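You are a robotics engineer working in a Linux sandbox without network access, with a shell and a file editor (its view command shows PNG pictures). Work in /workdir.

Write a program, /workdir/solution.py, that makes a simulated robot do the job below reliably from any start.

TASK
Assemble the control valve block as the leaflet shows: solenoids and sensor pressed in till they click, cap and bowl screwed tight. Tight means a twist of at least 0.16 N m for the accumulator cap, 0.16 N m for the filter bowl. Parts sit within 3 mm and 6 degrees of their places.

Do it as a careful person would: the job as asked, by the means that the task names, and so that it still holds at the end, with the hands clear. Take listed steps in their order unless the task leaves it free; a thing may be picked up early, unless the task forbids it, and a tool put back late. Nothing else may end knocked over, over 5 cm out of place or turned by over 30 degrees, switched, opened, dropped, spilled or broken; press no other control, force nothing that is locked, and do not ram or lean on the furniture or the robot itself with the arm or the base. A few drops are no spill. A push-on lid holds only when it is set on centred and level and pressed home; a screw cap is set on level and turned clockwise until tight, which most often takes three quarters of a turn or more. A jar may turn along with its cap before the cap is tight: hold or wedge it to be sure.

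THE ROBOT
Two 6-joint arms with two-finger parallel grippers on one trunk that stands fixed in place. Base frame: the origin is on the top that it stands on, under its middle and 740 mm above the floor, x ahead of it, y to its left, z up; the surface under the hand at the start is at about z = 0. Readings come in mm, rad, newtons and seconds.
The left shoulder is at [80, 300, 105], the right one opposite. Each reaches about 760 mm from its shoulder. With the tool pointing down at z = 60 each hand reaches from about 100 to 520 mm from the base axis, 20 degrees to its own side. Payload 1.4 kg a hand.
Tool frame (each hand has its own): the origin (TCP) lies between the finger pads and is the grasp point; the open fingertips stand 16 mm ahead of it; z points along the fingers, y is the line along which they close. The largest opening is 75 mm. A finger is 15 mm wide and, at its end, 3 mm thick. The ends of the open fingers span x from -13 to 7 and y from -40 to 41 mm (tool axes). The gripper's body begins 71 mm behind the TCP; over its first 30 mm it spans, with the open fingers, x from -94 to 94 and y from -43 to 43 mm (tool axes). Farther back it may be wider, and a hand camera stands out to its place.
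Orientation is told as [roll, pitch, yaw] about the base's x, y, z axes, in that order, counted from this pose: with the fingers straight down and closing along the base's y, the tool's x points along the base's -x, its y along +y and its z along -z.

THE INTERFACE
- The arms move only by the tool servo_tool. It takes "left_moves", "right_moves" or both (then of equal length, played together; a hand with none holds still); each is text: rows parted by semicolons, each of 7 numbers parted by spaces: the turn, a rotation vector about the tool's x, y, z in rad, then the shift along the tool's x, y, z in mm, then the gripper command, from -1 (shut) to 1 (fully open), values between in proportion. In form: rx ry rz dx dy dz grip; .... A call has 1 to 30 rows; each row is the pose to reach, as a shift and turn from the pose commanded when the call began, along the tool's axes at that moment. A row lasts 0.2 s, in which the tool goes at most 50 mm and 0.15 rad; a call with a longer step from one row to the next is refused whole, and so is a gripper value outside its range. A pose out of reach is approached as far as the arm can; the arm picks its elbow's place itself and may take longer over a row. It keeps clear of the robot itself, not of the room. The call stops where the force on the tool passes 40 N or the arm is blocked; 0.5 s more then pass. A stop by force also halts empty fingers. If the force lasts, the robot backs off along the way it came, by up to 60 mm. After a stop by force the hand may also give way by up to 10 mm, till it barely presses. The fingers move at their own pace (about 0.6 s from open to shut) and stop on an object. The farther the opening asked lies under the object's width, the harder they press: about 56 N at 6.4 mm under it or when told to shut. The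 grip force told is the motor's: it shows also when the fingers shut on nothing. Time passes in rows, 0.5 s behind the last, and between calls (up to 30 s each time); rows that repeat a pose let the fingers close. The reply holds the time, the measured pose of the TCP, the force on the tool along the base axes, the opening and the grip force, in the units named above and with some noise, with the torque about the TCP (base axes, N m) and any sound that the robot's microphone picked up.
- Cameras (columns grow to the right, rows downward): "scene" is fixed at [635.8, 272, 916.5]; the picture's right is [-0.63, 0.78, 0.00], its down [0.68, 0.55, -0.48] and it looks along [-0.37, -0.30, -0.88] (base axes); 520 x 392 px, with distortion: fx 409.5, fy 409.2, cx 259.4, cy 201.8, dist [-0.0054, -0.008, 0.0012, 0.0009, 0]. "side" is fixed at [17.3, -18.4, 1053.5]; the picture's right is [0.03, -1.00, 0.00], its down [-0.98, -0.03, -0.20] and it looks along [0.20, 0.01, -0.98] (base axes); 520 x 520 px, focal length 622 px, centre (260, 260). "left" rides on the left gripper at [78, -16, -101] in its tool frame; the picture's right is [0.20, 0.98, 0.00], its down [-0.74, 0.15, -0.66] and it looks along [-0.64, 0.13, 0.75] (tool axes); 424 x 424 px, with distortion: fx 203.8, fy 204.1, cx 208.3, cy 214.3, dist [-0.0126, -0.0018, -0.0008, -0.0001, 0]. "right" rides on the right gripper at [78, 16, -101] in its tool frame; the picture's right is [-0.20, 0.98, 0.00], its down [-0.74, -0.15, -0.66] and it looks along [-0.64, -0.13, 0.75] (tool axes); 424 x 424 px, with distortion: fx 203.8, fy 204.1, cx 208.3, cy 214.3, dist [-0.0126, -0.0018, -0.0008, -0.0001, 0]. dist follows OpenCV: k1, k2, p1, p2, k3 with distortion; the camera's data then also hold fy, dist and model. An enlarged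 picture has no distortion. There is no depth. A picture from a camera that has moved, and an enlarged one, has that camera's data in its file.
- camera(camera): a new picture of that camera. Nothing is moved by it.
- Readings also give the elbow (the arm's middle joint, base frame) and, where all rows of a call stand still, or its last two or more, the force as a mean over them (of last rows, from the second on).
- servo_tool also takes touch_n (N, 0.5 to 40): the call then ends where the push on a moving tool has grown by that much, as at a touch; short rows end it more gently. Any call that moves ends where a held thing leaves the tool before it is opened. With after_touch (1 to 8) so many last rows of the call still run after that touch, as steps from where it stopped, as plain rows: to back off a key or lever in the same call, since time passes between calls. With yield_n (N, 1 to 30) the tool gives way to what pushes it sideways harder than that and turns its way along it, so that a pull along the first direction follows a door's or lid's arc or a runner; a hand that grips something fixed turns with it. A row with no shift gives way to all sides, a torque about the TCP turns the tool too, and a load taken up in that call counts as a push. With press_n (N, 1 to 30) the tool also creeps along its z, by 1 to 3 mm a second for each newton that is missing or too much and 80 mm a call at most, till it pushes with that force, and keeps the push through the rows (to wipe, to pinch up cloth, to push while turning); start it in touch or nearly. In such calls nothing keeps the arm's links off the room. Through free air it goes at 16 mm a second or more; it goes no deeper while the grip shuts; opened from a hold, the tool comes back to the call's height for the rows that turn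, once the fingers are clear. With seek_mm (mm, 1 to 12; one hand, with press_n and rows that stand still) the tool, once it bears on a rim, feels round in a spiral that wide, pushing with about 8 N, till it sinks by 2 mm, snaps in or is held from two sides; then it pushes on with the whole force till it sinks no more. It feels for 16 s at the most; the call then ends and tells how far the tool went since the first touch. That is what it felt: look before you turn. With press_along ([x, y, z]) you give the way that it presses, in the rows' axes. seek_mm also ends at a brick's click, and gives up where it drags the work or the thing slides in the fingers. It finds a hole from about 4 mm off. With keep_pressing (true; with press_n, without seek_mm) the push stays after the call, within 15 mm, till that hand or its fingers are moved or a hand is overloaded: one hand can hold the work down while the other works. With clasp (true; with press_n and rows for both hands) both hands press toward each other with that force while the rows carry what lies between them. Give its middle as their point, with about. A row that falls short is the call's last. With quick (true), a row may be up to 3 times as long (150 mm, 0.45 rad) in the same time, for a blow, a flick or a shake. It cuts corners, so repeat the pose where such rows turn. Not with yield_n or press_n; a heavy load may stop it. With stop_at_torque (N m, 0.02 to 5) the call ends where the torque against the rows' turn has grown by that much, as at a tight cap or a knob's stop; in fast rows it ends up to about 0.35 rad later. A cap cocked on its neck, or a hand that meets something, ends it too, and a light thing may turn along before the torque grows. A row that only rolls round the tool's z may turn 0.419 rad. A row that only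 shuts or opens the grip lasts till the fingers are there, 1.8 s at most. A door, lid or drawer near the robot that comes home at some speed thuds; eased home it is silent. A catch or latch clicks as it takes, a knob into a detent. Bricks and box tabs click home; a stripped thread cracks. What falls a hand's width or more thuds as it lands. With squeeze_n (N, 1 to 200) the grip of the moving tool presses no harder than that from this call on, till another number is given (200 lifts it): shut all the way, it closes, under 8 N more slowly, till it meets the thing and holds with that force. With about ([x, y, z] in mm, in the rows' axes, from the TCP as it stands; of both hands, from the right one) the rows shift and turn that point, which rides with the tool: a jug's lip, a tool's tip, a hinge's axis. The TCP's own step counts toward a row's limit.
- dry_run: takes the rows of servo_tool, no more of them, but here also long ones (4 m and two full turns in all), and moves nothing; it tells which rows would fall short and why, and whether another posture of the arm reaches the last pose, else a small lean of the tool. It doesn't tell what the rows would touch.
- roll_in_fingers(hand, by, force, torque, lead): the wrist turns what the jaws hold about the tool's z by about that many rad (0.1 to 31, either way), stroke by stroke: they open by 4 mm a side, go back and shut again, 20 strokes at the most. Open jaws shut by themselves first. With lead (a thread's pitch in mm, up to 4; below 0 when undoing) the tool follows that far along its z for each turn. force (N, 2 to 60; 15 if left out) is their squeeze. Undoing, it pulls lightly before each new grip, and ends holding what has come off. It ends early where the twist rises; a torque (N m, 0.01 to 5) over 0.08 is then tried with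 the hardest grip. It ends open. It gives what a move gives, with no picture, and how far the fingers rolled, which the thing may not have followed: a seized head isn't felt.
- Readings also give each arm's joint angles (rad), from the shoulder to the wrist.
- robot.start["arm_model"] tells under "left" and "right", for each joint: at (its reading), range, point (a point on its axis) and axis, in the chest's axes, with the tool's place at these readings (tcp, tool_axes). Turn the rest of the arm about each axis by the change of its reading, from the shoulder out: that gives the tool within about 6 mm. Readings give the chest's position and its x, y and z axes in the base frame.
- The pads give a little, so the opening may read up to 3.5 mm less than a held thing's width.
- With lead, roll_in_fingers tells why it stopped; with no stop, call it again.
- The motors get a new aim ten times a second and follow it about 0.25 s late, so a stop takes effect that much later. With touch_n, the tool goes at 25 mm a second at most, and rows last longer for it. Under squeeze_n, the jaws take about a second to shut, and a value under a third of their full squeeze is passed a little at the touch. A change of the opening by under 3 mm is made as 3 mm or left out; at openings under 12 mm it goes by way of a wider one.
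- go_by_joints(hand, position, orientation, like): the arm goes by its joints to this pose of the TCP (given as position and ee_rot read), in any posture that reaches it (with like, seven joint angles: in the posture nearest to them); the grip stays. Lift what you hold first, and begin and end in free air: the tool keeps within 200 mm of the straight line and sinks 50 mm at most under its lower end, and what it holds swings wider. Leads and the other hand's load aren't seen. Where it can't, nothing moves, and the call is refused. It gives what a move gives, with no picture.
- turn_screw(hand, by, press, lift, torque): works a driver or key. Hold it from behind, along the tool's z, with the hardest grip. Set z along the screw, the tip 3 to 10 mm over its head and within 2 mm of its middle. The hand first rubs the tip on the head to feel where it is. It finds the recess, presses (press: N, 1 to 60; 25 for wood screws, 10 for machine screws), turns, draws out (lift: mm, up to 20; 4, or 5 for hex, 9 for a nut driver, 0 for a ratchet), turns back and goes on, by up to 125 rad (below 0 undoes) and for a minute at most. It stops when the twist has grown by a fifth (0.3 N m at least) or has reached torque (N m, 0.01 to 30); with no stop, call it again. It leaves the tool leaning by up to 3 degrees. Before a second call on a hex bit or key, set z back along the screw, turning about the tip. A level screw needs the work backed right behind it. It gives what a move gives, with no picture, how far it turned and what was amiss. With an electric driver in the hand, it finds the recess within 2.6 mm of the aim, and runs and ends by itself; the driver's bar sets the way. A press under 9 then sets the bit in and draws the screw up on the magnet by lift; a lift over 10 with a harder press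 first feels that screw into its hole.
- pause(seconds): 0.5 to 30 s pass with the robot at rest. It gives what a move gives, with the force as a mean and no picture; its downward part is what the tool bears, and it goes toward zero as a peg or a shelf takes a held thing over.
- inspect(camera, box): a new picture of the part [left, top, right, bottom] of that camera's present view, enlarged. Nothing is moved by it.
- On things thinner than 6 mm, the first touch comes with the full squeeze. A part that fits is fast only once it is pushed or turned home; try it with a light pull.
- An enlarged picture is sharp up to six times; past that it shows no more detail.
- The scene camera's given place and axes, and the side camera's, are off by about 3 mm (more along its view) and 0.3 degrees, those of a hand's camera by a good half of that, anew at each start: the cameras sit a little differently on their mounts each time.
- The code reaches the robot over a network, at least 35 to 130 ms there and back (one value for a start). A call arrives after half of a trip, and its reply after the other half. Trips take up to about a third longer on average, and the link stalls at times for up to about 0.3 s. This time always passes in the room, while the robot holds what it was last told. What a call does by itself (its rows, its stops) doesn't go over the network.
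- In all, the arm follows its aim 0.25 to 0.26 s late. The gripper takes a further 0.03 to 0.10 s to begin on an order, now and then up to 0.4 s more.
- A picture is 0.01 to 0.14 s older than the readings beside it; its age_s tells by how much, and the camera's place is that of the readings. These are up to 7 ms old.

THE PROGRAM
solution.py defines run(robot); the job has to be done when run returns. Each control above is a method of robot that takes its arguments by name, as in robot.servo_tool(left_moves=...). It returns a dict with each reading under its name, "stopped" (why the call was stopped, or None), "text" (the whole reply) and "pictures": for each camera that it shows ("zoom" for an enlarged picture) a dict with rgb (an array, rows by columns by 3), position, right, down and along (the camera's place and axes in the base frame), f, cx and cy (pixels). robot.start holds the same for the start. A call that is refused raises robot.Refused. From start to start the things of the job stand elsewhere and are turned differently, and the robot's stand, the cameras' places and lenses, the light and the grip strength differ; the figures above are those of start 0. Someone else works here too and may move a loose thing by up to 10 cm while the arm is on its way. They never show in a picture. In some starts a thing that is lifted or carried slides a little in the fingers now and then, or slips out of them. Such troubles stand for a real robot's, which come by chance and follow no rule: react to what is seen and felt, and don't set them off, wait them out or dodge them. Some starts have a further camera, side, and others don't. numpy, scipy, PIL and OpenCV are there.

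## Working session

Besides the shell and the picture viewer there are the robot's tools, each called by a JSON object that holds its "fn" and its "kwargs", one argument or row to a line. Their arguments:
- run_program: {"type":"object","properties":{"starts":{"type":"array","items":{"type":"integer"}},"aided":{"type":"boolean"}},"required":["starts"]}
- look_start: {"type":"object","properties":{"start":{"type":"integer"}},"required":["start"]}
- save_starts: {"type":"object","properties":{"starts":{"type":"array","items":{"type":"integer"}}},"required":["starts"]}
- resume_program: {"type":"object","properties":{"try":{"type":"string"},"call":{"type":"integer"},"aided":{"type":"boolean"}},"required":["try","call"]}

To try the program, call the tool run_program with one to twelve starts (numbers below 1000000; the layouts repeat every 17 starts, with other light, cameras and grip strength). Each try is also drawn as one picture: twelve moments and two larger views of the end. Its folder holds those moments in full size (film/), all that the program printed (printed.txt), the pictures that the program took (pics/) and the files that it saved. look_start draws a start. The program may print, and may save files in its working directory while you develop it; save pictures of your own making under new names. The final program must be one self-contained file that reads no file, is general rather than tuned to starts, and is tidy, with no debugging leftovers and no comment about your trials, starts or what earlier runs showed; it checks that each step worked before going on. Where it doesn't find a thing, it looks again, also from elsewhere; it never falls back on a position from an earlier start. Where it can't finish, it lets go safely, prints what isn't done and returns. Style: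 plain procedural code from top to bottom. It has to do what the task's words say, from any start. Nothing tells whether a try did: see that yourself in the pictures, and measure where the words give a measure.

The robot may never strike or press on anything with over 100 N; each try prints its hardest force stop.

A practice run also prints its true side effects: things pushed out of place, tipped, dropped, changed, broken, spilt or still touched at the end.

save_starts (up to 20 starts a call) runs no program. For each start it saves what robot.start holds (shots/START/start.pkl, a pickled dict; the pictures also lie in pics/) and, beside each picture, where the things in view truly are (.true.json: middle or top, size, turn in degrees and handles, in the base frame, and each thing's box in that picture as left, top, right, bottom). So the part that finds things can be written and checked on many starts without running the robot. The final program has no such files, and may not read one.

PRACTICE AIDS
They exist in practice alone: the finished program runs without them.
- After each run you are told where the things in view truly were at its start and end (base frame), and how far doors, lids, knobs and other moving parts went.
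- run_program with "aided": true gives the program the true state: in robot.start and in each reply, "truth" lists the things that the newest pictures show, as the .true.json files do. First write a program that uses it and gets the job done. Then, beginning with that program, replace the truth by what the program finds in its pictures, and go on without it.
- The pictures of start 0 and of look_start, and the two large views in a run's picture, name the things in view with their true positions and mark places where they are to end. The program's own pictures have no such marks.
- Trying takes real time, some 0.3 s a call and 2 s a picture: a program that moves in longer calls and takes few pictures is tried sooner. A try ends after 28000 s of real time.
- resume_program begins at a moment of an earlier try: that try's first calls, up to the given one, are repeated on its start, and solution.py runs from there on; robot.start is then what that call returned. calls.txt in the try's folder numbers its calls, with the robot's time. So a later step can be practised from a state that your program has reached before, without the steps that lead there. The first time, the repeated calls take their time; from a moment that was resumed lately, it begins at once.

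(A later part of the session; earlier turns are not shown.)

```bash
cd /workdir; cat src/a_base.py src/c_move.py
```

```text
"""Assemble the control valve block as its leaflet shows.

Lengths are mm and angles rad. A pose is a 4 x 4 matrix in the base frame. The hand cameras
find everything; the block is also their target for calibrating the arms.
"""
import re
from functools import lru_cache
from itertools import chain, islice, product
from types import SimpleNamespace

import cv2
import numpy as np
from scipy.spatial.transform import Rotation

HANDS = ('left', 'right')
SIDE = {'left': 1.0, 'right': -1.0}
UP = np.array([0.0, 0.0, 1.0])


# ---------------------------------------------------------------- the things

def spool_profile(r, colour):
    outline = [(0, 0), (r - 1, 0), (r, 1), (r, 8), (3, 8), (3, 13), (r, 13), (r, 19), (3, 19), (3, 24), (r, 24),
               (r, 32), (4, 32), (4, 55), (3, 56), (0, 56)]
    return [(a, z, colour) for a, z in outline]


# Every part is a turned shape: (radius, height, colour of the face that starts there), from foot to top.
PROFILES = {
    'piston': [(0, 0, 'steel'), (11, 0, 'steel'), (12, 1, 'steel'), (12, 5, 'dark'), (12, 8, 'steel'),
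               (12, 26, 'dark'), (12, 29, 'steel'), (12, 33, 'steel'), (11, 34, 'steel'), (0, 34, 'steel')],
    'cap': [(0, 0, 'slate'), (19.5, 0, 'slate'), (19.5, 26, 'slate'), (17.5, 28, 'slate'), (0, 28, 'slate')],
    'cartridge': [(0, 0, 'dark'), (13, 0, 'dark'), (14, 1, 'dark'), (13.9, 3, 'orange'), (13.9, 42, 'dark'),
                  (14, 44, 'dark'), (13, 45, 'dark'), (0, 45, 'dark')],
    'bowl': [(0, 0, 'dark'), (22.5, 0, 'dark'), (22.5, 50, 'dark'), (20.5, 52, 'dark'), (0, 52, 'dark')],
    'sensor': [(0, 0, 'brass'), (3.3, 0, 'brass'), (4, 0.7, 'brass'), (4, 12, 'brass'), (10.5, 12, 'brass'),
               (10.5, 20, 'brass'), (9, 20, 'white'), (9, 35.3, 'white'), (6, 36, 'white'), (6, 44, 'white'),
               (0, 44, 'white')],
    'green': spool_profile(7, 'green'),
    'red': spool_profile(5, 'red'),
    'blue': spool_profile(8, 'blue'),
    'yellow': spool_profile(6, 'yellow'),
    'solenoid': [(0, 0, 'olive'), (9.5, 0, 'olive'), (10.5, 1, 'olive'), (10.5, 6, 'olive'), (14, 6, 'olive'),
                 (14, 36, 'dark'), (14.25, 36, 'dark'), (14.25, 43, 'dark'), (7, 44, 'dark'), (7, 53, 'dark'),
                 (5.5, 53, 'dark'), (0, 53, 'dark')],
}
RADIUS = {kind: max(v[0] for v in profile) for kind, profile in PROFILES.items()}
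HEIGHT = {kind: profile[-1][1] for kind, profile in PROFILES.items()}

# The block's own frame lies on its top face; x points from the row of bores to the row of necks.
BLOCK_TOP = 56.0
BLOCK_FACE = (-55.0, 60.7, -111.8, 111.8)
BLOCK_PLATE = (-72.0, 76.0, -136.0, 136.0)
PLATE_TOP, BOLT_TOP = 12.0, 18.0
BORES = {'green': (-31.0, 81.0), 'red': (-31.0, 27.0), 'blue': (-31.0, -27.0), 'yellow': (-31.0, -81.0)}
ACCUMULATOR, FILTER, SENSOR_PORT = (31.0, 75.0), (31.0, -8.0), (31.0, -82.0)
NECK_TOP = 10.0
RACK_DEPTH = 15.0                           # so much of a spool is hidden where it stands in the rack
LEAFLET = (420.0, 193.0, 265.0)             # its width, and the depth and height of its sloping face
RING_TINT = {'green': (-1.0, -0.4, -0.9), 'red': (0.0, -1.0, -1.0), 'blue': (-1.0, -0.7, 0.0),
             'yellow': (0.1, -0.1, -1.0)}

S = SimpleNamespace()       # all that is known about this start; filled by run()


class Trouble(Exception):
    """A step did not work."""


# ---------------------------------------------------------------- geometry

def unit(v):
    return v / (np.linalg.norm(v, axis=-1, keepdims=True) + 1e-12)


def turn(vector):
    return cv2.Rodrigues(np.asarray(vector, float))[0]


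def turn_vector(R):
    return Rotation.from_matrix(R).as_rotvec()


def about_x(a):
    return np.array([[1, 0, 0], [0, np.cos(a), -np.sin(a)], [0, np.sin(a), np.cos(a)]])


def about_y(a):
    return np.array([[np.cos(a), 0, np.sin(a)], [0, 1, 0], [-np.sin(a), 0, np.cos(a)]])


def about_z(a):
    return np.array([[np.cos(a), -np.sin(a), 0], [np.sin(a), np.cos(a), 0], [0, 0, 1]])


def pose(position=(0, 0, 0), R=np.eye(3)):
    T = np.eye(4)
    T[:3, :3], T[:3, 3] = R, position
    return T


def inverse(T):
    return pose(-T[:3, :3].T @ T[:3, 3], T[:3, :3].T)


def carry(T, points):
    return np.asarray(points, float) @ T[:3, :3].T + T[:3, 3]


def nudged(T, step):
    """T shifted by step[:3] and turned by step[3:] about its own origin, both in base axes."""
    return pose(T[:3, 3] + step[:3], turn(step[3:]) @ T[:3, :3])


def difference(T, origin):
    """The step that nudges origin to T."""
    return np.r_[T[:3, 3] - origin[:3, 3], turn_vector(T[:3, :3] @ origin[:3, :3].T)]


def shifted(T, step):
    return pose(T[:3, 3] + step, T[:3, :3])


def raised(T, height):
    return shifted(T, height * UP)


def turned_about(T, point, vector):
    R = turn(vector)
    return pose(point + R @ (T[:3, 3] - point), R @ T[:3, :3])


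def swing(a, b):
    """The shortest turn from direction a to direction b, as a vector."""
    axis = np.cross(a, b)
    if np.linalg.norm(axis) < 1e-9:
        axis = np.cross(a, [0.6, 0.8, 0.0])
    return unit(axis) * np.arccos(np.clip(a @ b, -1, 1))


def tilt_of(T):
    return np.arccos(np.clip(T[2, 2], -1, 1))


def middle_of(kind, T):
    return carry(T, HEIGHT[kind] / 2 * UP)


def circle(centre, radius, count):
    """Points on a level circle and its anticlockwise tangents."""
    a = np.arange(count) * 2 * np.pi / count
    out = np.c_[np.cos(a), np.sin(a), 0 * a]
    return np.asarray(centre, float) + radius * out, np.cross(UP, out)


def segment(start, end, count):
    start, end = np.array(start, float), np.array(end, float)
    return start + np.outer((np.arange(count) + 0.5) / count, end - start), np.tile(unit(end - start), (count, 1))


# ---------------------------------------------------------------- the arms

DOWN = np.diag([-1.0, 1.0, -1.0])
MIRROR = np.diag([1.0, -1.0, 1.0, 1.0])
ARM_BASE = np.array([60.0, 300.0, 105.0])       # of the left arm; the right one is its mirror image
UPPER_ARM, FOREARM, WRIST, HAND = 264.0, np.array([-60.0, 0.0, 245.0]), 74.0, np.array([44.0, 0.0, 166.3])
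JOINT_LOW = np.array([-2.5, -1.45, 0.55, -1.5, 0.3, -1.97])
JOINT_HIGH = np.array([2.5, 1.95, 2.95, 1.5, 2.85, 1.97])
TIP = np.array([1.0, 0.0, 15.0])                # between the fingertips, in the tool frame


def arm_base(hand):
    return ARM_BASE * [1, SIDE[hand], 1]


def tool_pose(hand, q):
    R = about_z(-q[0])
    p = ARM_BASE + R @ [20.0, 0, 0]
    for angle, link in zip(q[1:4], (UPPER_ARM * UP, FOREARM, WRIST * UP)):
        R = R @ about_y(angle)
        p = p + R @ link
    R = R @ about_x(-q[4]) @ about_y(q[5]) @ about_x(np.pi / 2)
    T = pose(p + R @ HAND, R)
    return T if hand == 'left' else MIRROR @ T @ MIRROR


def joint_angles(hand, T):
    """The six joint angles for a tool pose; out of reach, the elbow comes out straight."""
    T = T if hand == 'left' else MIRROR @ T @ MIRROR
    wrist = T[:3, 3] - T[:3, :3] @ HAND - ARM_BASE
    q1 = -np.arctan2(wrist[1], wrist[0])
    R = about_z(q1) @ T[:3, :3]
    q5 = np.arccos(np.clip(-R[1, 2], -1, 1))
    pitch = np.arctan2(R[0, 2], R[2, 2]) % (2 * np.pi)
    out, up = np.hypot(*wrist[:2]) - 20 - WRIST * np.sin(pitch), wrist[2] - WRIST * np.cos(pitch)
    fore = np.linalg.norm(FOREARM)
    bend = np.arccos(np.clip((out ** 2 + up ** 2 - UPPER_ARM ** 2 - fore ** 2) / (2 * UPPER_ARM * fore), -1, 1))
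    q2 = np.arctan2(out, up) - np.arctan2(fore * np.sin(bend), UPPER_ARM + fore * np.cos(bend))
    q3 = bend + np.arctan2(-FOREARM[0], FOREARM[2])
    roll = about_x(q5) @ about_y(-pitch) @ R @ about_x(-np.pi / 2)
    return np.array([q1, q2, q3, pitch - q2 - q3, q5, np.arctan2(roll[0, 2], roll[0, 0])])


# The estimate holds the block's x, y and yaw, then for each arm: six joint offsets, the shift and
# turn of its foot, and the shift and turn of its camera's mount.
ARM_TERMS = {'left': slice(3, 21), 'right': slice(21, 39)}
ARM_GUESS = np.r_[0, 0, -0.01, 0.013, 0.003, 0.002, 1.5, 0, -4, 0, -0.015, 0, np.zeros(6)]
ARM_SPREAD = np.r_[0.007, 0.004, 0.007, 0.045, 0.025, 0.04, 10, 3, 3, 0.004, 0.004, 0.004,
                   np.full(3, 1.5), np.full(3, 0.003)]
JOINT_SCATTER = np.array([0.0016, 0.0008, 0.0007, 0.001, 0.0008, 0.0008])


def joint_errors(hand, q, estimate):
    """How far the joints stand from their readings: their offsets, and their sag under the arm's weight."""
    wrist = 1.66 * np.sin(q[1] + q[2] + q[3]) - 0.14 * np.cos(q[5])
    elbow = wrist + 5.1 * np.sin(q[1] + q[2] - 0.24)
    shoulder = elbow + 8.2 * np.sin(q[1])
    sag = np.array([0, 0.85 * shoulder, 1.5 * elbow, 2.8 * wrist + 1.4 * np.tanh(10 * wrist), 0, 0]) / 1000
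    return estimate[ARM_TERMS[hand]][:6] + sag


def foot_error(hand, estimate):
    foot = pose(arm_base(hand))
    return nudged(foot, estimate[ARM_TERMS[hand]][6:12]) @ inverse(foot)


def true_pose(hand, read, estimate):
    q = joint_angles(hand, read)
    return foot_error(hand, estimate) @ tool_pose(hand, q + joint_errors(hand, q, estimate))


def motor_angles(hand, T):
    """What the joints must read for the tool to be truly at T."""
    q = joint_angles(hand, inverse(foot_error(hand, S.estimate)) @ T)
    return q - joint_errors(hand, q - joint_errors(hand, q, S.estimate), S.estimate)


def reach_margin(hand, T):
    q = motor_angles(hand, T)
    return min((q - JOINT_LOW).min(), (JOINT_HIGH - q).min())


def block_pose(estimate=None):
    x, y, yaw = (S.estimate if estimate is None else estimate)[:3]
    return pose((x, y, BLOCK_TOP), about_z(yaw))


def hand_pose(hand):
    return true_pose(hand, S.arms[hand].read, S.estimate)


def take_readings(reply):
    for hand, arm in S.arms.items():
        turned = Rotation.from_euler('xyz', reply[hand + '_ee_rot']).as_matrix()
        arm.read = pose(reply[hand + '_position'], turned @ DOWN)
        arm.width = reply[hand + '_grip_width']
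        arm.force = np.array(reply[hand + '_contact_force'])
        arm.torque = np.array(reply[hand + '_wrist_torque'])
    return reply


def stance(hand, tip, yaw, lean):
    """The tool pose with the fingertips at a point, yawed from the arm's own direction and leaning outward."""
    out = np.asarray(tip, float) - arm_base(hand)
    R = about_z(np.arctan2(out[1], out[0]) + yaw) @ about_y(-lean) @ DOWN
    return pose(tip - R @ TIP, R)


def upper_arm_gap(hand, T, points):
    """How near points that ride with the tool come to its own upper arm."""
    q = joint_angles(hand, inverse(foot_error(hand, S.estimate)) @ T)
    link = pose(ARM_BASE + about_z(-q[0]) @ [20.0, 0, 0], about_z(-q[0]) @ about_y(q[1]))
    x, y, z = carry(inverse(link), carry(tool_pose(hand, q), points) * [1, SIDE[hand], 1]).T
    return np.maximum(np.hypot(x, z - np.clip(z, 0, UPPER_ARM)) - 32, np.abs(y) - 38).min()


def within_reach(hand, T):
    """T, leant outward about the fingertips and drawn away from the arm's base no more than the arm needs; or None."""
    tip = carry(T, TIP)
    out = (tip - arm_base(hand)) * [1, 1, 0]
    near = max(0.0, 170 - np.linalg.norm(out))
    lean, away = 0.0, 0.0
    while lean < 1 and away < 100:
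        leant = shifted(turned_about(T, tip, lean * np.cross(unit(out), UP)), (away + 2 * near * lean) * unit(out))
        if reach_margin(hand, leant) < 0:
            lean += 0.02
        elif np.linalg.norm(out) < 260 and upper_arm_gap(hand, leant, hand_points(hand, 40)) < 7:
            away += 4
        else:
            return leant
    return None


# ---------------------------------------------------------------- moving

TREMOR = 0.008 * np.array([0.5, 0.5, -1, 1, 1, 1])


def grip_value(width):
    return float(np.clip(width / 37.5 - 1, -1, 1))


def rows_for(hand, aims):
    """The rows for tool poses as the motors read them."""
    arm = S.arms[hand]
    steps = [inverse(arm.aim) @ aim for aim in aims]
    rows = [(*turn_vector(step[:3, :3]), *step[:3, 3], grip_value(arm.grip)) for step in steps]
    return {hand + '_moves': '; '.join(' '.join('%.5f' % v for v in row) for row in rows)}


def aims_for(hand, poses):
    return [tool_pose(hand, motor_angles(hand, T)) for T in poses]


def robot_allows(hand, way, goals):
    """Whether the robot, which keeps its fingers clear of itself, would go on from this way to each of these poses."""
    way = way[::len(way) // 20 + 1]
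    text = S.robot.dry_run(**rows_for(hand, aims_for(hand, way + goals)))['text']
    short = re.search(r'fall short: row ([\d, ]*\d)', text)
    if short: note('   dry', len(way), len(goals), text[:200])
    return short is None or int(short[1].split(',')[-1]) <= len(way)


def send(hand, aims, pushing=False):
    """Command tool poses, as the motors read them, one row each."""
    arm = S.arms[hand]
    reply = take_readings(S.robot.servo_tool(**rows_for(hand, aims)))
    fell_short = not pushing and np.linalg.norm(arm.read[:3, 3] - aims[-1][:3, 3]) > 12
    arm.aim = arm.read if reply['stopped'] or fell_short else aims[-1]
    S.clicked |= re.search(r'^heard.*(snap|click)', reply['text'], re.MULTILINE) is not None
    if reply['stopped'] or fell_short or 'heard' in reply['text']: note('   !!', reply['stopped'], fell_short, re.findall('heard.*', reply['text']), arm.width, arm.force)
    if arm.held is not None and arm.width < 3:
        part, arm.held = arm.held, None
        part.last = carry(hand_pose(hand), TIP)
        raise Trouble('the %s slipped out of the fingers' % part.kind)
    return reply


def paced(start, poses, speed):
    """Rows through these poses at so many mm a row, starting and ending gently."""
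    poses = [start] + list(poses)
    steps = [difference(b, a) for a, b in zip(poses, poses[1:])]
    lengths = [max(np.linalg.norm(s[:3]) / speed, np.linalg.norm(s[3:]) / min(0.14, speed / 100), 1e-6) for s in steps]
    ends = np.cumsum(lengths)
    count = int(np.ceil(ends[-1])) + (ends[-1] > 1.5)
    pace = np.ones(count)
    pace[[0, -1]] = 0.5
    rows = []
    for place in np.cumsum(pace) / pace.sum() * ends[-1]:
        i = min(np.searchsorted(ends, place), len(steps) - 1)
        rows.append(nudged(poses[i], steps[i] * (1 - (ends[i] - place) / lengths[i])))
    return rows


def follow(hand, poses, speed=40.0):
    """Take the tool through these true poses."""
    rows = paced(S.arms[hand].aim, aims_for(hand, poses), speed)
    for first in range(0, len(rows), 30):
        reply = send(hand, rows[first:first + 30])
        if reply['stopped']:
            break
    return reply


def arc(hand, start, end):
    """Poses from start to end, swinging about the arm's base and leaning as the joints need."""
    base = arm_base(hand)
    ends = []
    for T in (start, end):
        out = carry(T, TIP) - base
        heading = np.arctan2(out[1], out[0])
        ends.append((np.array([np.hypot(*out[:2]), heading, out[2]]), about_z(-heading) @ T[:3, :3]))
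    (a, Ra), (b, Rb) = ends
    yaws = [np.arctan2(-R[0, 1], R[1, 1]) for R in (Ra, Rb)]
    rest = turn_vector(about_z(-yaws[1]) @ Rb @ (about_z(-yaws[0]) @ Ra).T)
    count = int(max(np.linalg.norm(difference(end, start)[:3]) / 12, abs(yaws[1] - yaws[0]) / 0.1,
                    np.linalg.norm(rest) / 0.1)) + 1
    poses = []
    for share in np.arange(1, count) / count:
        radius, heading, height = a + share * (b - a)
        R = about_z(heading + yaws[0] + share * (yaws[1] - yaws[0])) @ turn(share * rest) @ about_z(-yaws[0]) @ Ra
        tip = base + [radius * np.cos(heading), radius * np.sin(heading), height]
        poses.append(within_reach(hand, pose(tip - R @ TIP, R)))
    return poses + [end]


def move(hand, goal, speed=10.0):
    """Go straight to a pose near by."""
    if follow(hand, [goal], speed)['stopped']:
        raise Trouble('the %s hand was stopped' % hand)


def rise(hand, height, speed=15.0):
    """Go straight up, leaning only where the joints need it."""
    here = hand_pose(hand)
    poses = [within_reach(hand, raised(here, h)) for h in np.linspace(0, height, int(height / 10) + 2)[1:]]
    follow(hand, [T for T in poses if T is not None] or [here], speed)


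def settle(hand, goal, within=0.5):
    """Stand exactly at a pose. A dying tremor frees the joints from their friction; what is left over is corrected."""
    arm, q = S.arms[hand], motor_angles(hand, goal)
    tremor = [tool_pose(hand, q + size * TREMOR) for size in (1, 1, -0.8, -0.8, 0.6, 0.6, -0.4, -0.4, 0.2, 0.2, 0, 0)]
    far = 0
    for gain in (0.9, 0.6, 0.5, 0.5, 0.5):
        if send(hand, paced(arm.aim, tremor[-1:], 10)[-18:] + tremor)['stopped']:
            raise Trouble('the %s hand was stopped' % hand)
        miss = difference(goal, hand_pose(hand))
        far = far + 1 if np.linalg.norm(miss[:3]) > 4.5 else 0
        if far > 1:
            raise Trouble('the %s hand is held up' % hand)
        arm.aim = nudged(arm.aim, -gain * miss)
        note('   settle', miss * [1, 1, 1, 57, 57, 57])
        if np.hypot(*miss[:2]) < within and abs(miss[2]) < 3 * within:
            break


def ease_off(hand):
    arm = S.arms[hand]
    send(hand, paced(arm.aim, [arm.read], 8))


def push_down(hand, force):
    """Push straight down till something clicks or the push has grown to this force, then ease off."""
    arm, start = S.arms[hand], S.arms[hand].aim
    for depth in range(4, 81, 4):
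        reply = send(hand, [raised(start, 2 - depth), raised(start, -depth)], pushing=True)
        note('   push', depth, arm.read[:3, 3] - start[:3, 3], arm.force, arm.width)
        if S.clicked or reply['stopped'] or arm.force[2] > force:
            break
    ease_off(hand)


def set_grip(hand, width):
    S.arms[hand].grip = width
    return send(hand, [S.arms[hand].aim] * 2)


def begin(robot):
    vars(S).clear()
    S.robot, S.parts, S.holders, S.leaflet, S.working = robot, [], np.zeros((0, 3)), None, 'right'
    S.shunned, S.clicked = [], False
    S.arms = {hand: SimpleNamespace(grip=75.0, held=None, hold=None) for hand in HANDS}
    S.estimate = np.r_[300.0, 0.0, 0.0, ARM_GUESS, ARM_GUESS]
    S.covariance = np.diag(np.r_[15.0, 15.0, 0.06, ARM_SPREAD, ARM_SPREAD] ** 2)
    take_readings(robot.start)
    for hand, arm in S.arms.items():
        arm.aim = arm.read
        arm.view = make_view(hand, robot.start['pictures'][hand])
```

```bash
cd /workdir; cat src/d_plan.py src/e_find.py
```

```text
# ---------------------------------------------------------------- keeping clear

def box_points(low, high, counts):
    return np.stack(np.meshgrid(*[np.linspace(*v) for v in zip(low, high, counts)]), -1).reshape(-1, 3)


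@lru_cache(None)
def hand_points(hand, width):
    """Points all over the fingers at this opening, the gripper's body, the wrist and the camera."""
    pieces = [box_points((-94, -44, -85), (8, 44, -62), (7, 6, 2)),
              box_points((-73, -29, -140), (-15, 29, -110), (3, 3, 2)),
              box_points((-135, -35, -205), (-10, 35, -140), (4, 3, 3)),
              box_points((25, -20, -122), (101, 20, -87), (6, 3, 3)) - [0, 17 * SIDE[hand], 0]]
    for z in (16, 11, 5, -2, -10, -19, -29, -40, -52):
        back, thick = (np.interp(-z, (-16, 6, 52), values) for values in ((-5, -25, -80), (3, 7.5, 27)))
        row = box_points((back, width / 2, z), (7, width / 2 + thick, z), (int((7 - back) / 9) + 2, 2, 1))
        pieces += [row, row * [1, -1, 1]]
    return np.vstack(pieces)


def posts(skip=None):
    """Upright cylinders, as x, y, radius and top, round everything small that stands in the way."""
    found = [(0, 0, 32, 1100), (0, 0, 68, 70)] + [(*arm_base(hand)[:2], 52, 150) for hand in HANDS]
    found += [(*point[:2], 9, 25) for point in S.holders]
    found += [(*carry(block_pose(), (*neck, 0))[:2], 17, BLOCK_TOP + NECK_TOP) for neck in (ACCUMULATOR, FILTER)]
    return np.array(found + part_posts(skip))


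def gap(points, cylinders):
    """How near these points come to the cylinders, the block or the leaflet."""
    low, high = points.min(0) - 30, points.max(0) + 30
    x, y, radius, top = cylinders.T
    near = cylinders[(x + radius > low[0]) & (x - radius < high[0]) & (y + radius > low[1]) & (y - radius < high[1])
                     & (top > low[2])]
    aside = np.linalg.norm(points[:, None, :2] - near[:, :2], axis=2) - near[:, 2]
    least = np.maximum(aside, points[:, 2:] - near[:, 3]).min(initial=30.0)
    x, y, z = carry(inverse(block_pose()), points).T
    for (x0, x1, y0, y1), top in ((BLOCK_FACE, 0), (BLOCK_PLATE, BOLT_TOP - BLOCK_TOP)):
        least = min(least, np.max([x0 - x, x - x1, y0 - y, y - y1, z - top], 0).min())
    if S.leaflet is not None:
        (x, y, z), (width, depth, height) = carry(inverse(S.leaflet), points).T, LEAFLET
        face = (z * depth - x * height) / np.hypot(depth, height)
        least = min(least, np.max([face, np.abs(y) - width / 2, z - height], 0).min() - 4)
    return least


def hand_gap(hand, T, width, cylinders):
    """The room round a hand and what it holds; without cylinders, only that over the table."""
    arm = S.arms[hand]
    points = hand_points(hand, round(width))
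    if arm.held is not None:
        points = np.vstack([points, part_hull(arm.held.kind, arm.hold)])
    own, points = upper_arm_gap(hand, T, points), carry(T, points)
    room = (points[:, 2] + np.where(np.linalg.norm(points - carry(T, TIP), axis=1) < 45, 12, 0)).min()
    other_arm = (*arm_base(HANDS[hand == 'left'])[:2], 60, 450)
    return room if cylinders is None else min(room, own, gap(points, np.vstack([cylinders, other_arm])))


def route(hand, start, end, height, radius):
    """Poses from start to end by way of a height, swinging at no more than a radius."""
    ends = []
    for T in (start, end):
        T = raised(T, max(0.0, height - carry(T, TIP)[2]))
        out = (carry(T, TIP) - arm_base(hand)) * [1, 1, 0]
        excess = np.linalg.norm(out) - np.clip(np.linalg.norm(out), 170, radius)
        ends.append([T, shifted(T, -excess * unit(out))])
    stops = [start] + [within_reach(hand, T) for T in ends[0] + ends[1][::-1]] + [end]
    if any(T is None for T in stops):
        return None
    poses = [T for a, b in zip(stops, stops[1:]) for T in arc(hand, a, b)]
    return None if any(T is None for T in poses) else poses


def clear_route(hand, start, end, widths):
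    """The lowest route that keeps well clear at these openings, or else the clearest; None if none will do."""
    cylinders, best, most = posts(), None, -np.inf
    needed = min([14] + [hand_gap(hand, T, w, cylinders) - 3 for T in (start, end) for w in widths])
    for radius, height in [*product((700, 400), (105, 125, 150, 175)), (330, 200)]:
        poses = route(hand, start, end, height, radius)
        if poses is not None:
            room = min(hand_gap(hand, T, w, cylinders) for T in poses for w in widths)
            if room > most:
                best, most = poses, room
            if room >= needed:
                break
    return best if most >= min(needed, 6) else None


def detours(hand, start, end):
    """Poses to go round by: either end swung aside, and one straight ahead of the arm."""
    swung = [turned_about(raised(T, max(0.0, 140 - carry(T, TIP)[2])), arm_base(hand), angle * UP)
             for angle in (0.4, -0.4, 0.8, -0.8) for T in (end, start)]
    poses = [within_reach(hand, T) for T in swung + [stance(hand, arm_base(hand) + [220, 0, 50], 0, 0.3)]]
    return [T for T in poses if T is not None and hand_gap(hand, T, 75, posts()) > 14]


def find_way(hand, goal, width):
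    """Poses through free air to a goal, for the present opening and this one; None if there is no clear way."""
    if goal is None:
        return None
    start, widths = hand_pose(hand), {S.arms[hand].width, width}
    poses = clear_route(hand, start, goal, widths)
    for via in [] if poses else detours(hand, start, goal):
        out, back = clear_route(hand, start, via, widths), clear_route(hand, via, goal, widths)
        if out and back:
            return out + back
    return poses


def travel(hand, goal, width=None):
    """Go to a pose in free air, and change the opening on the way."""
    arm = S.arms[hand]
    poses = find_way(hand, goal, arm.width if width is None else width)
    if poses is None:
        raise Trouble('there is no clear way for the %s hand' % hand)
    arm.grip = arm.grip if width is None else width
    if follow(hand, poses)['stopped']:
        raise Trouble('the %s hand was stopped on its way' % hand)


def park(hand):
    travel(hand, stance(hand, (250, 480 * SIDE[hand], 150), 0, 0.3))


def take_turn(hand):
    """Get the other hand out of this one's way."""
    if S.working != hand:
        park(S.working)
    S.working = hand


# ---------------------------------------------------------------- choosing a grasp

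# For each kind: how far from its foot the fingertips take it when it stands and when it lies, and its width there.
GRASPS = {'piston': (21, 22, 24), 'cap': (10, 19, 39), 'cartridge': (22, 30, 27), 'bowl': (24, 34, 45),
          'sensor': (23, 30, 18), 'solenoid': (21, 30, 28), **{colour: (38, 45, 8) for colour in BORES}}
WIDTH = {kind: grasp[2] for kind, grasp in GRASPS.items()}
OPENING = 14.0          # how much wider than a part the fingers come down over it
ASKEW = {'cap': 0.35, 'bowl': 0.25, 'piston': 0.2, 'cartridge': 0.15, 'solenoid': 0.1}
LEANS = (0.37, 0.5, 0.25, 0.62, 0.1, 0.75, 0.0, -0.1, -0.2)
YAWS = sorted(np.arange(-1.8, 1.81, 0.15), key=abs)


def merit_of(hand, T, width, rises, cylinders):
    """How good a pose is to work at, by the room round the hand there and at these heights over it.

    Poses like those that the robot refused, or that were tried before, count for less.
    """
    penalty = sum(cost for whose, other, cost in S.shunned
                  if whose == hand and np.linalg.norm((T - other) * [100, 100, 100, 1]) < 25)
    if penalty == np.inf or min(reach_margin(hand, raised(T, h)) for h in rises) < 0.02:
        return -np.inf
    room = min(hand_gap(hand, raised(T, h), width, cylinders) for h in rises)
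    return min(room, 15) - 3 * max(0, 6 - room) - penalty if room > 0.5 else -np.inf


def best_yaw(hand, tip, lean, width, rises, cylinders, tilt=np.zeros(3)):
    """The merit and pose of the best yaw for having the fingertips at a point."""
    best = (-np.inf, None)
    for yaw in YAWS:
        if 15 - 3 * abs(yaw) > best[0]:
            T = turned_about(stance(hand, tip, yaw, lean), tip, tilt)
            merit = merit_of(hand, T, width, rises, cylinders) - 3 * abs(yaw)
            best = (merit, T) if merit > best[0] else best
    return best


def top_of(part):
    return part_hull(part.kind, part.pose)[:, 2].max()


def best_pick(hand, part, lean):
    """The merit and pose for taking a part that stands on either end."""
    axis, height = part.pose[:3, 2], GRASPS[part.kind][0]
    tip = carry(part.pose, (height if axis[2] > 0 else HEIGHT[part.kind] - GRASPS[part.kind][1]) * UP)
    rises = np.linspace(0, top_of(part) + 10 - tip[2], 3)
    return best_yaw(hand, tip, lean, WIDTH[part.kind] + OPENING, rises, posts(skip=part),
                    swing(UP, axis * np.sign(axis[2])))


def best_place(hand, part, seat, height, lean, spare=0.0):
    """The merit and pose for putting a part in its seat, held so high and with this lean, with some reach to spare."""
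    foot, cylinders = carry(block_pose(), seat.place + seat.home * UP), posts(skip=part)
    beside = cylinders[np.linalg.norm(cylinders[:, :2] - foot[:2], axis=1) > 3]
    rises = (max(0, BLOCK_TOP + 18 - foot[2] - height), seat.first - seat.home + 20 + spare)
    return best_yaw(hand, foot + height * UP, lean, WIDTH[part.kind] + 8, rises, beside)


def plan_carry(part, seat):
    """The hand and its pose for taking a standing part so that it can go straight to its seat, or None."""
    best, most = None, -np.inf
    for lean in LEANS if tilt_of(part.pose) < 0.5 else ():
        for hand in HANDS:
            cost = 12 * abs(lean - LEANS[0]) + np.linalg.norm(carry(block_pose(), seat.place) - arm_base(hand)) / 100
            if 30 - cost > most:
                merit, pick = best_pick(hand, part, lean)
                if merit + 15 - cost > most:
                    merit += best_place(hand, part, seat, GRASPS[part.kind][0], lean, 15)[0] - cost
                    best, most = ((hand, pick), merit) if merit > most else (best, most)
    return best


def lying_pick(part, way, lean, roll):
    """The tool pose for taking a lying part, leaning one way along it and rolled about it; None if that is too flat."""
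    point = carry(part.pose, GRASPS[part.kind][1] * UP)
    R = turn(roll * way) @ about_z(np.arctan2(way[1], way[0])) @ about_y(-lean) @ DOWN
    floor = part_hull(part.kind, part.pose)[:, 2].min()
    lowest = floor + 3 + 6 * abs(np.sin(lean)) + (WIDTH[part.kind] + OPENING) / 2 * abs(np.sin(roll))
    deeper = min(5.0, point[2] - lowest)
    return pose(point + deeper * turn(roll * way) @ -UP - R @ TIP, R) if deeper > -1.5 else None


def picks(part):
    """All ways to take a part however it stands or lies, as (hand, pose), the roomiest first."""
    axis, cylinders, found = part.pose[:3, 2], posts(skip=part), []
    for hand, lean in product(HANDS, (0.7, 0.6, 0.78, 0.5, 0.37, 0.15, 0.0, -0.2, -0.4, -0.55, -0.63, -0.7)):
        if abs(axis[2]) > 0.7:
            found.append((*best_pick(hand, part, lean), hand))
            continue
        for way in (axis, -axis):
            poses = [(roll, lying_pick(part, way, lean, roll)) for roll in (0, 0.25, -0.25, 0.5, -0.5)]
            found.append(max([(merit_of(hand, T, WIDTH[part.kind] + OPENING, (0, 20, 40), cylinders) - 12 * abs(roll),
                               T, hand) for roll, T in poses if T is not None] + [(-np.inf, None, hand)],
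                             key=lambda each: each[0]))
    return [(hand, T) for merit, T, hand in sorted(found, key=lambda each: -each[0]) if merit > -np.inf]


def free_spots(hand, part):
    """Clear places on the table that this hand reaches well, the roomiest and those near the block first."""
    spots, cylinders = grid_of(*table_grid(35)).reshape(-1, 3), posts(skip=part)
    away = np.linalg.norm((spots - arm_base(hand))[:, :2], axis=1)
    spots = spots[(230 < away) & (away < 430) & (spots[:, 0] > 130)]
    inner, outer = (circle((0, 0, 5), radius, 12)[0] for radius in (25, 70))
    spots = [spot for spot in spots if gap(spot + inner, cylinders) > 28]
    return sorted(spots, key=lambda spot: np.linalg.norm(spot - block_pose()[:3, 3]) - 4 * gap(spot + outer, cylinders))


def landings(hand, part, hold, quarters, first=()):
    """Ways to set a part, held so, on the table, as ((spot, yaw), tool pose); those given come first.

    It ends so many quarter turns from upright. A squat part may be let go a little askew, to keep the hand clear.
    """
    lean, slack = np.arctan2(-hold[0, 2], -hold[2, 2]), ASKEW.get(part.kind, 0)
    lean -= quarters * np.copysign(np.pi / 2, lean)
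    lean += np.clip(np.clip(lean, -0.7, 0.8) - lean, -slack, slack)
    width, cylinders, level = WIDTH[part.kind] + OPENING, posts(skip=part), stance(hand, np.zeros(3), 0, lean)
    height = -part_hull(part.kind, level @ hold)[:, 2].min()
    if abs(lean) < 1.1 and hand_gap(hand, raised(level, height), width, None) > 7:
        for spot, yaw in chain(first, product(free_spots(hand, part), YAWS)):
            T = stance(hand, spot + height * UP, yaw, lean)
            if merit_of(hand, T, width, (0, 40), cylinders) > 7:
                yield (spot, yaw), T


def at_rest(kind, T):
    """The pose in which a part comes to rest on the table when it is let go at T."""
    axis = UP * np.sign(T[2, 2]) if abs(T[2, 2]) > 0.7 else unit(T[:3, 2] * [1, 1, 0])
    T = turned_about(T, middle_of(kind, T), swing(T[:3, 2], axis))
    return raised(T, -part_hull(kind, T)[:, 2].min())


def imagine(part, T, test):
    """What a test gives for the part at another pose."""
    before, part.pose = part.pose, T
    result = test()
    part.pose = before
    return result


def plan_shift(part, seat, quarters):
    """The hand, its pose for taking a part, and a way to set it down: upright, or on its side to be stood up next."""
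    def serves():
        return plan_shift(part, seat, 0) if quarters else plan_carry(part, seat)

    tries = 0
    for hand, pick in picks(part):
        hold = inverse(pick) @ part.pose
        for way, T in islice(landings(hand, part, hold, quarters), 0, 48, 6):
            tries += 1
            if tries < 40 and imagine(part, at_rest(part.kind, T @ hold), serves):
                return hand, pick, quarters, way
    return None


def over_pick(hand, part, pick):
    """The pose from which the hand comes down to take a part."""
    return within_reach(hand, raised(pick, max(top_of(part) + 25, 70) - carry(pick, TIP)[2]))


def plan_fetch(part, seat):
    """The best plan for a part that the robot allows: the hand, its pose, and the way to set it down, if any."""
    width = WIDTH[part.kind] + OPENING
    for _ in range(250):
        plan = plan_carry(part, seat) or plan_shift(part, seat, 0) or plan_shift(part, seat, 1)
        if plan is None:
            break
        hand, pick = plan[:2]
        take_turn(hand)
        if S.arms[hand].grip != width:
            set_grip(hand, width)
        way = find_way(hand, over_pick(hand, part, pick), width)
        around = [shifted(pick, step) for step in circle((0, 0, -2), 5, 6)[0]]
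        descent = [raised(pick, h) for h in np.linspace(top_of(part) + 10 - carry(pick, TIP)[2], 0, 3)]
        allowed = way is not None and robot_allows(hand, way, descent + around)
        S.shunned.append((hand, pick, 15 if allowed else np.inf))
        if allowed:
            return plan
    raise Trouble('the %s cannot be reached' % part.kind)


# ---------------------------------------------------------------- looking round

LOOK_HEIGHT = 135.0


def look_pose(hand, heading, radius, yaw=0.0, lean=-0.1):
    tip = arm_base(hand) * [1, 1, 0] + [radius * np.cos(heading), radius * np.sin(heading), LOOK_HEIGHT]
    return within_reach(hand, stance(hand, tip, yaw, lean))


def go_to(hand, T, width=0.0):
    take_turn(hand)
    travel(hand, T, width)


def look_from(hand, T):
    go_to(hand, T)
    return snap(hand)


def find_block():
    """Sweep the table until the block's rings show. Gives the views taken."""
    views = []
    for radius in (290, 200, 370):
        for hand in HANDS:
            for heading in (-0.7, -1.15, -0.2, 0.4):
                views.append(look_from(hand, look_pose(hand, heading * SIDE[hand], radius)))
                T, merit = search_rings(views[-1], np.arange(170, 480, 5.0), np.arange(-450, 450, 5.0),
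                                        np.arange(-0.3, 0.31, 0.06))
                S.estimate[:3] = T[0, 3], T[1, 3], np.arctan2(T[1, 0], T[0, 0])
                if merit > 0.45 and sight_block(views[-1]) is not None:
                    return views
    raise Trouble('the block was not found')


def table_grid(step, centre=None, reach=None):
    """The x and y of a grid over the work area, or over the part of it round a point."""
    xs, ys = np.arange(40, S.estimate[0] + 280, step), S.estimate[1] + np.arange(-470, 470, step)
    if centre is None:
        return xs, ys
    return xs[np.abs(xs - centre[0]) < reach], ys[np.abs(ys - centre[1]) < reach]


def imagined_view(hand, T):
    view = SimpleNamespace(**vars(S.arms[hand].plain))
    view.pose = T @ view.mount
    return view


def share_in_view(hand, T, points, skip):
    """The share of these points that neither the block nor a part hides from the camera at this tool pose."""
    eye = imagined_view(hand, T).pose[:3, 3]
    return np.mean(~behind_block(points + UP, eye) & ~behind_parts(points, eye, skip))


def pose_to_see(hand, point, yaw, lean):
    """The tool pose at looking height from which a point shows well clear of the fingers."""
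    T = stance(hand, point, yaw, lean)
    eye, ray = imagined_view(hand, T).pose[:3, 3], T[:3, :3] @ [-0.28, 0, 0.96]
    way = (eye[2] + LOOK_HEIGHT - 2 * point[2]) / -ray[2]
    return shifted(T, point - way * ray - eye)


def best_look(points, skip=None):
    """The hand and its pose that show these points best."""
    best, most, middle, cylinders = None, -np.inf, points.mean(0), posts()
    for hand in HANDS:
        for lean in (0.3, 0.05, -0.2, 0.55, 0.8):
            for yaw in (0, 0.5, -0.5, 1, -1, 1.5, -1.5):
                T = pose_to_see(hand, middle, yaw, lean)
                merit = 20 * share_in_view(hand, T, points, skip) - abs(yaw) - 4 * abs(lean - 0.3)
                merit -= np.linalg.norm(middle - arm_base(hand)) / 100
                if merit > most and reach_margin(hand, T) > 0.02 and hand_gap(hand, T, 0, cylinders) > 15:
                    best, most = (hand, T), merit
    return best


def covering_looks(xs, ys, planned=()):
    """Looks, as (hand, pose), that show every place of this grid from about two sides."""
    points = surface_grid(xs, ys).reshape(-1, 3) + 8 * UP
    cylinders, choices = posts(), []
    for hand in HANDS:
        for heading in np.arange(-1.25, 1.3, 0.25):
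            for radius, yaw in ((175, 0), (175, 1.3), (175, -1.3), (260, 0), (350, 0), (440, 0)):
                T = look_pose(hand, heading, radius, yaw)
                if T is not None and T[0, 3] < S.estimate[0] + 150 and hand_gap(hand, T, 0, cylinders) > 20:
                    choices.append((hand, T))
    views = [imagined_view(*look) for look in list(planned) + choices]
    gains = np.minimum([worth(view, points) * ~behind_parts(points, view.pose[:3, 3], None) for view in views], 0.4)
    seen, looks = gains[:len(planned)].sum(0), list(planned)
    while True:
        added = (np.sqrt(np.minimum(seen + gains[len(planned):], 0.7)) - np.sqrt(np.minimum(seen, 0.7))).sum(1)
        if added.max() < 0.003 * len(points) + 0.8:
            break
        looks.append(choices[added.argmax()])
        seen = seen + gains[len(planned) + added.argmax()]
    return sorted(looks, key=lambda look: (look[0] != S.working, look[0], joint_angles(*look)[0]))


def take_looks(looks):
    views = []
    for hand, T in looks:
        views.append(look_from(hand, T))
        sight_block(views[-1])
    for view in views:
        view.pose = camera_pose(view, S.estimate)
    return [view for view in views if len(table_pixels(view)) > 60]


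def survey():
    """Find the block, calibrate both arms on it, and find the parts and what else stands about."""
    for hand in HANDS:
        S.arms[hand].grip = 0.0
        rise(hand, 40)
        S.arms[hand].plain = snap(hand)
    find_block()
    planned = []
    for hand in HANDS:
        out = (block_pose()[:3, 3] - arm_base(hand))[:2]
        planned += [(hand, look_pose(hand, np.arctan2(out[1], out[0]), min(np.linalg.norm(out), 450), yaw, lean))
                    for yaw, lean in ((0, 0.1), (-0.8, 0.37), (0.8, 0.2), (0, 0.65))]
    for y in (60, -60):
        planned.append(best_look(carry(block_pose(), segment((BLOCK_FACE[1] + 8, y - 50, -44),
                                                             (BLOCK_FACE[1] + 8, y + 50, -44), 9)[0])))
    views = take_looks(covering_looks(*table_grid(25), list(filter(None, planned))))
    S.leaflet = find_leaflet(views)
    for kind, T, merit in spot_parts(views, list(PROFILES) + ['solenoid'] * 3, *table_grid(3)):
        note('   spotted', kind, T[:3, 3], '%.2f' % merit)
        S.parts.append(SimpleNamespace(kind=kind, pose=T if merit > 0.1 else None, last=T[:3, 3], fitted=False))
    S.holders = find_holders(views)


# ---------------------------------------------------------------- making sure of a part

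FINE = [3, 2, 1.6, 1.5, 1.2, 1.2]


def close_up(hand, kind, T):
    return snap(hand, middle_of(kind, T), 1.4 * np.hypot(HEIGHT[kind], 2 * RADIUS[kind]))


def best_fit(view, mask, outline, starts, spread):
    """The best of the fits from these starts; the first one is favoured."""
    fits = [fit_outline([(view, mask)], outline, T, spread, FINE) for T in starts]
    return max(fits, key=lambda fit: fit.matched * fit.share * (1.2 if fit is fits[0] else 1))


def measure(hand, kind, T, skip):
    """The pose of a part that is about at T, from an enlarged picture; None if no such part shows there.

    A poor fit is tried again with the part tilted, the other way round, nearer and farther.
    """
    close, middle = close_up(hand, kind, T), middle_of(kind, T)
    mask, ray = clear_mask(close, skip), unit(middle - close.pose[:3, 3])
    outline = part_outline(kind, RACK_DEPTH * (kind in BORES and T[2, 2] > 0.7))
    if abs(T[2, 2]) > 0.7:
        starts = [shifted(T, way * unit(ray * [1, 1, 0])) for way in (0, 3, -3)]
        fit = best_fit(close, mask, outline, starts, spread_of([3, 3, 2], [0.004, 0.004, 1e-4]))
        turns = [0.2 * axis for axis in circle((0, 0, 0), 1, 8)[0]]
    else:
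        starts = [turned_about(shifted(T, way * T[:3, 2]), middle, angle * UP)
                  for way in (0, 3, -3) for angle in (0, 0.1, -0.1, 0.2, -0.2)]
        fit = best_fit(close, mask, outline, starts, spread_of([3, 3, 2], [0.01, 0.01, 0.1]))
        turns = [np.pi * UP] + [angle * np.cross(UP, T[:3, 2]) for angle in (0.15, -0.15, 0.3, -0.3)]
    note('measure', kind, 'moved', middle_of(kind, fit.pose) - middle, 'at', middle_of(kind, fit.pose), fit.pose[:3, 2], 'share %.2f' % fit.share, fit.matched)
    if fit.share < 0.8:
        spread = spread_of(3, 0.1)
        other = best_fit(close, mask, outline, [turned_about(T, middle, vector) for vector in turns], spread)
        starts = [shifted(each.pose, way * ray) for each in (other, fit) for way in (0, 7, -7, 14, -14)]
        other = best_fit(close, mask, outline, starts, spread)
        note('   other', middle_of(kind, other.pose), other.pose[:3, 2], 'share %.2f' % other.share, other.matched)
        fit = other if other.share > fit.share + 0.1 else fit
    return fit.pose if fit.share > 0.55 and fit.matched > 30 else None


def best_shift(view, part, reach):
    """The best likeness of a part within some reach of its pose, and the pose that has it."""
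    near = np.arange(-reach, reach + 0.1, 1.5)
    shifts = grid_of(near, near)
    merit = likeness_map([view], part.kind, middle_of(part.kind, part.pose) + shifts, part.pose[:3, 2], part)
    shift = shifts[np.unravel_index(merit.argmax(), merit.shape)] * (merit.max() > 0.05)
    note('shift', part.kind, 'merit %.2f' % merit.max(), shift)
    return merit.max(), shifted(part.pose, shift)


def examine(hand, part, reach):
    """A new view, and the pose of a loose part within some reach of where it was; None if it is not there."""
    whole = snap(hand)
    sight_block(whole)
    return whole, measure(hand, part.kind, best_shift(whole, part, reach)[1], part)


def notice_moves(hand, view, target):
    """Look for loose parts that somebody has put near the target."""
    def firmness(part):
        return 0 if part.pose is None else 1 + (best_shift(view, part, 3)[0] > 0.15), np.linalg.norm(part.last - spot)

    grid = grid_of(*table_grid(3, target.last, 100))
    others = [part for part in S.parts if not part.fitted and (part is not target or part.pose is None)]
    for kind in sorted({part.kind for part in others}) if grid.size else ():
        merit = likeness_map([view], kind, grid + HEIGHT[kind] / 2 * UP, UP)
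        spot = grid[np.unravel_index(merit.argmax(), merit.shape)]
        if merit.max() > 0.25: note('   stray?', kind, spot, '%.2f' % merit.max())
        T = measure(hand, kind, pose(spot), None) if merit.max() > 0.25 else None
        if T is not None:
            place_at(min([part for part in others if part.kind == kind], key=firmness), T)


def place_at(part, T):
    """Keep a part's new pose, or None for not known, and the last place at which it was thought to be."""
    part.pose = T
    part.last = part.last if T is None else middle_of(part.kind, T)


def look_at(part):
    """Go and look at a loose part and its surroundings. Its pose is None afterwards if it is not there."""
    look = best_look(part_hull(part.kind, part.pose), part)
    if look is None:
        part.pose = None
        return
    go_to(*look)
    view, T = examine(look[0], part, 12)
    place_at(part, T)
    notice_moves(look[0], view, part)


def locate(part):
    """Make sure where a loose part is. If it has gone, search round that place first, then all over the table."""
    if part.pose is not None:
        look_at(part)
    centre, tried = part.last, []
    for reach, step, guesses in ((135, 20, 4), (240, 25, 4), (2000, 25, 8)):
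        if part.pose is None:
            views = take_looks(covering_looks(*table_grid(step, centre, reach)))
            note('search', part.kind, centre, reach, len(views))
            for T in islice(likely_poses(views, part.kind, *table_grid(3, centre, reach), tried), guesses):
                place_at(part, T)
                look_at(part)
                if part.pose is not None:
                    break
    if part.pose is None:
        part.last = centre
        raise Trouble('the %s was not found' % part.kind)
```

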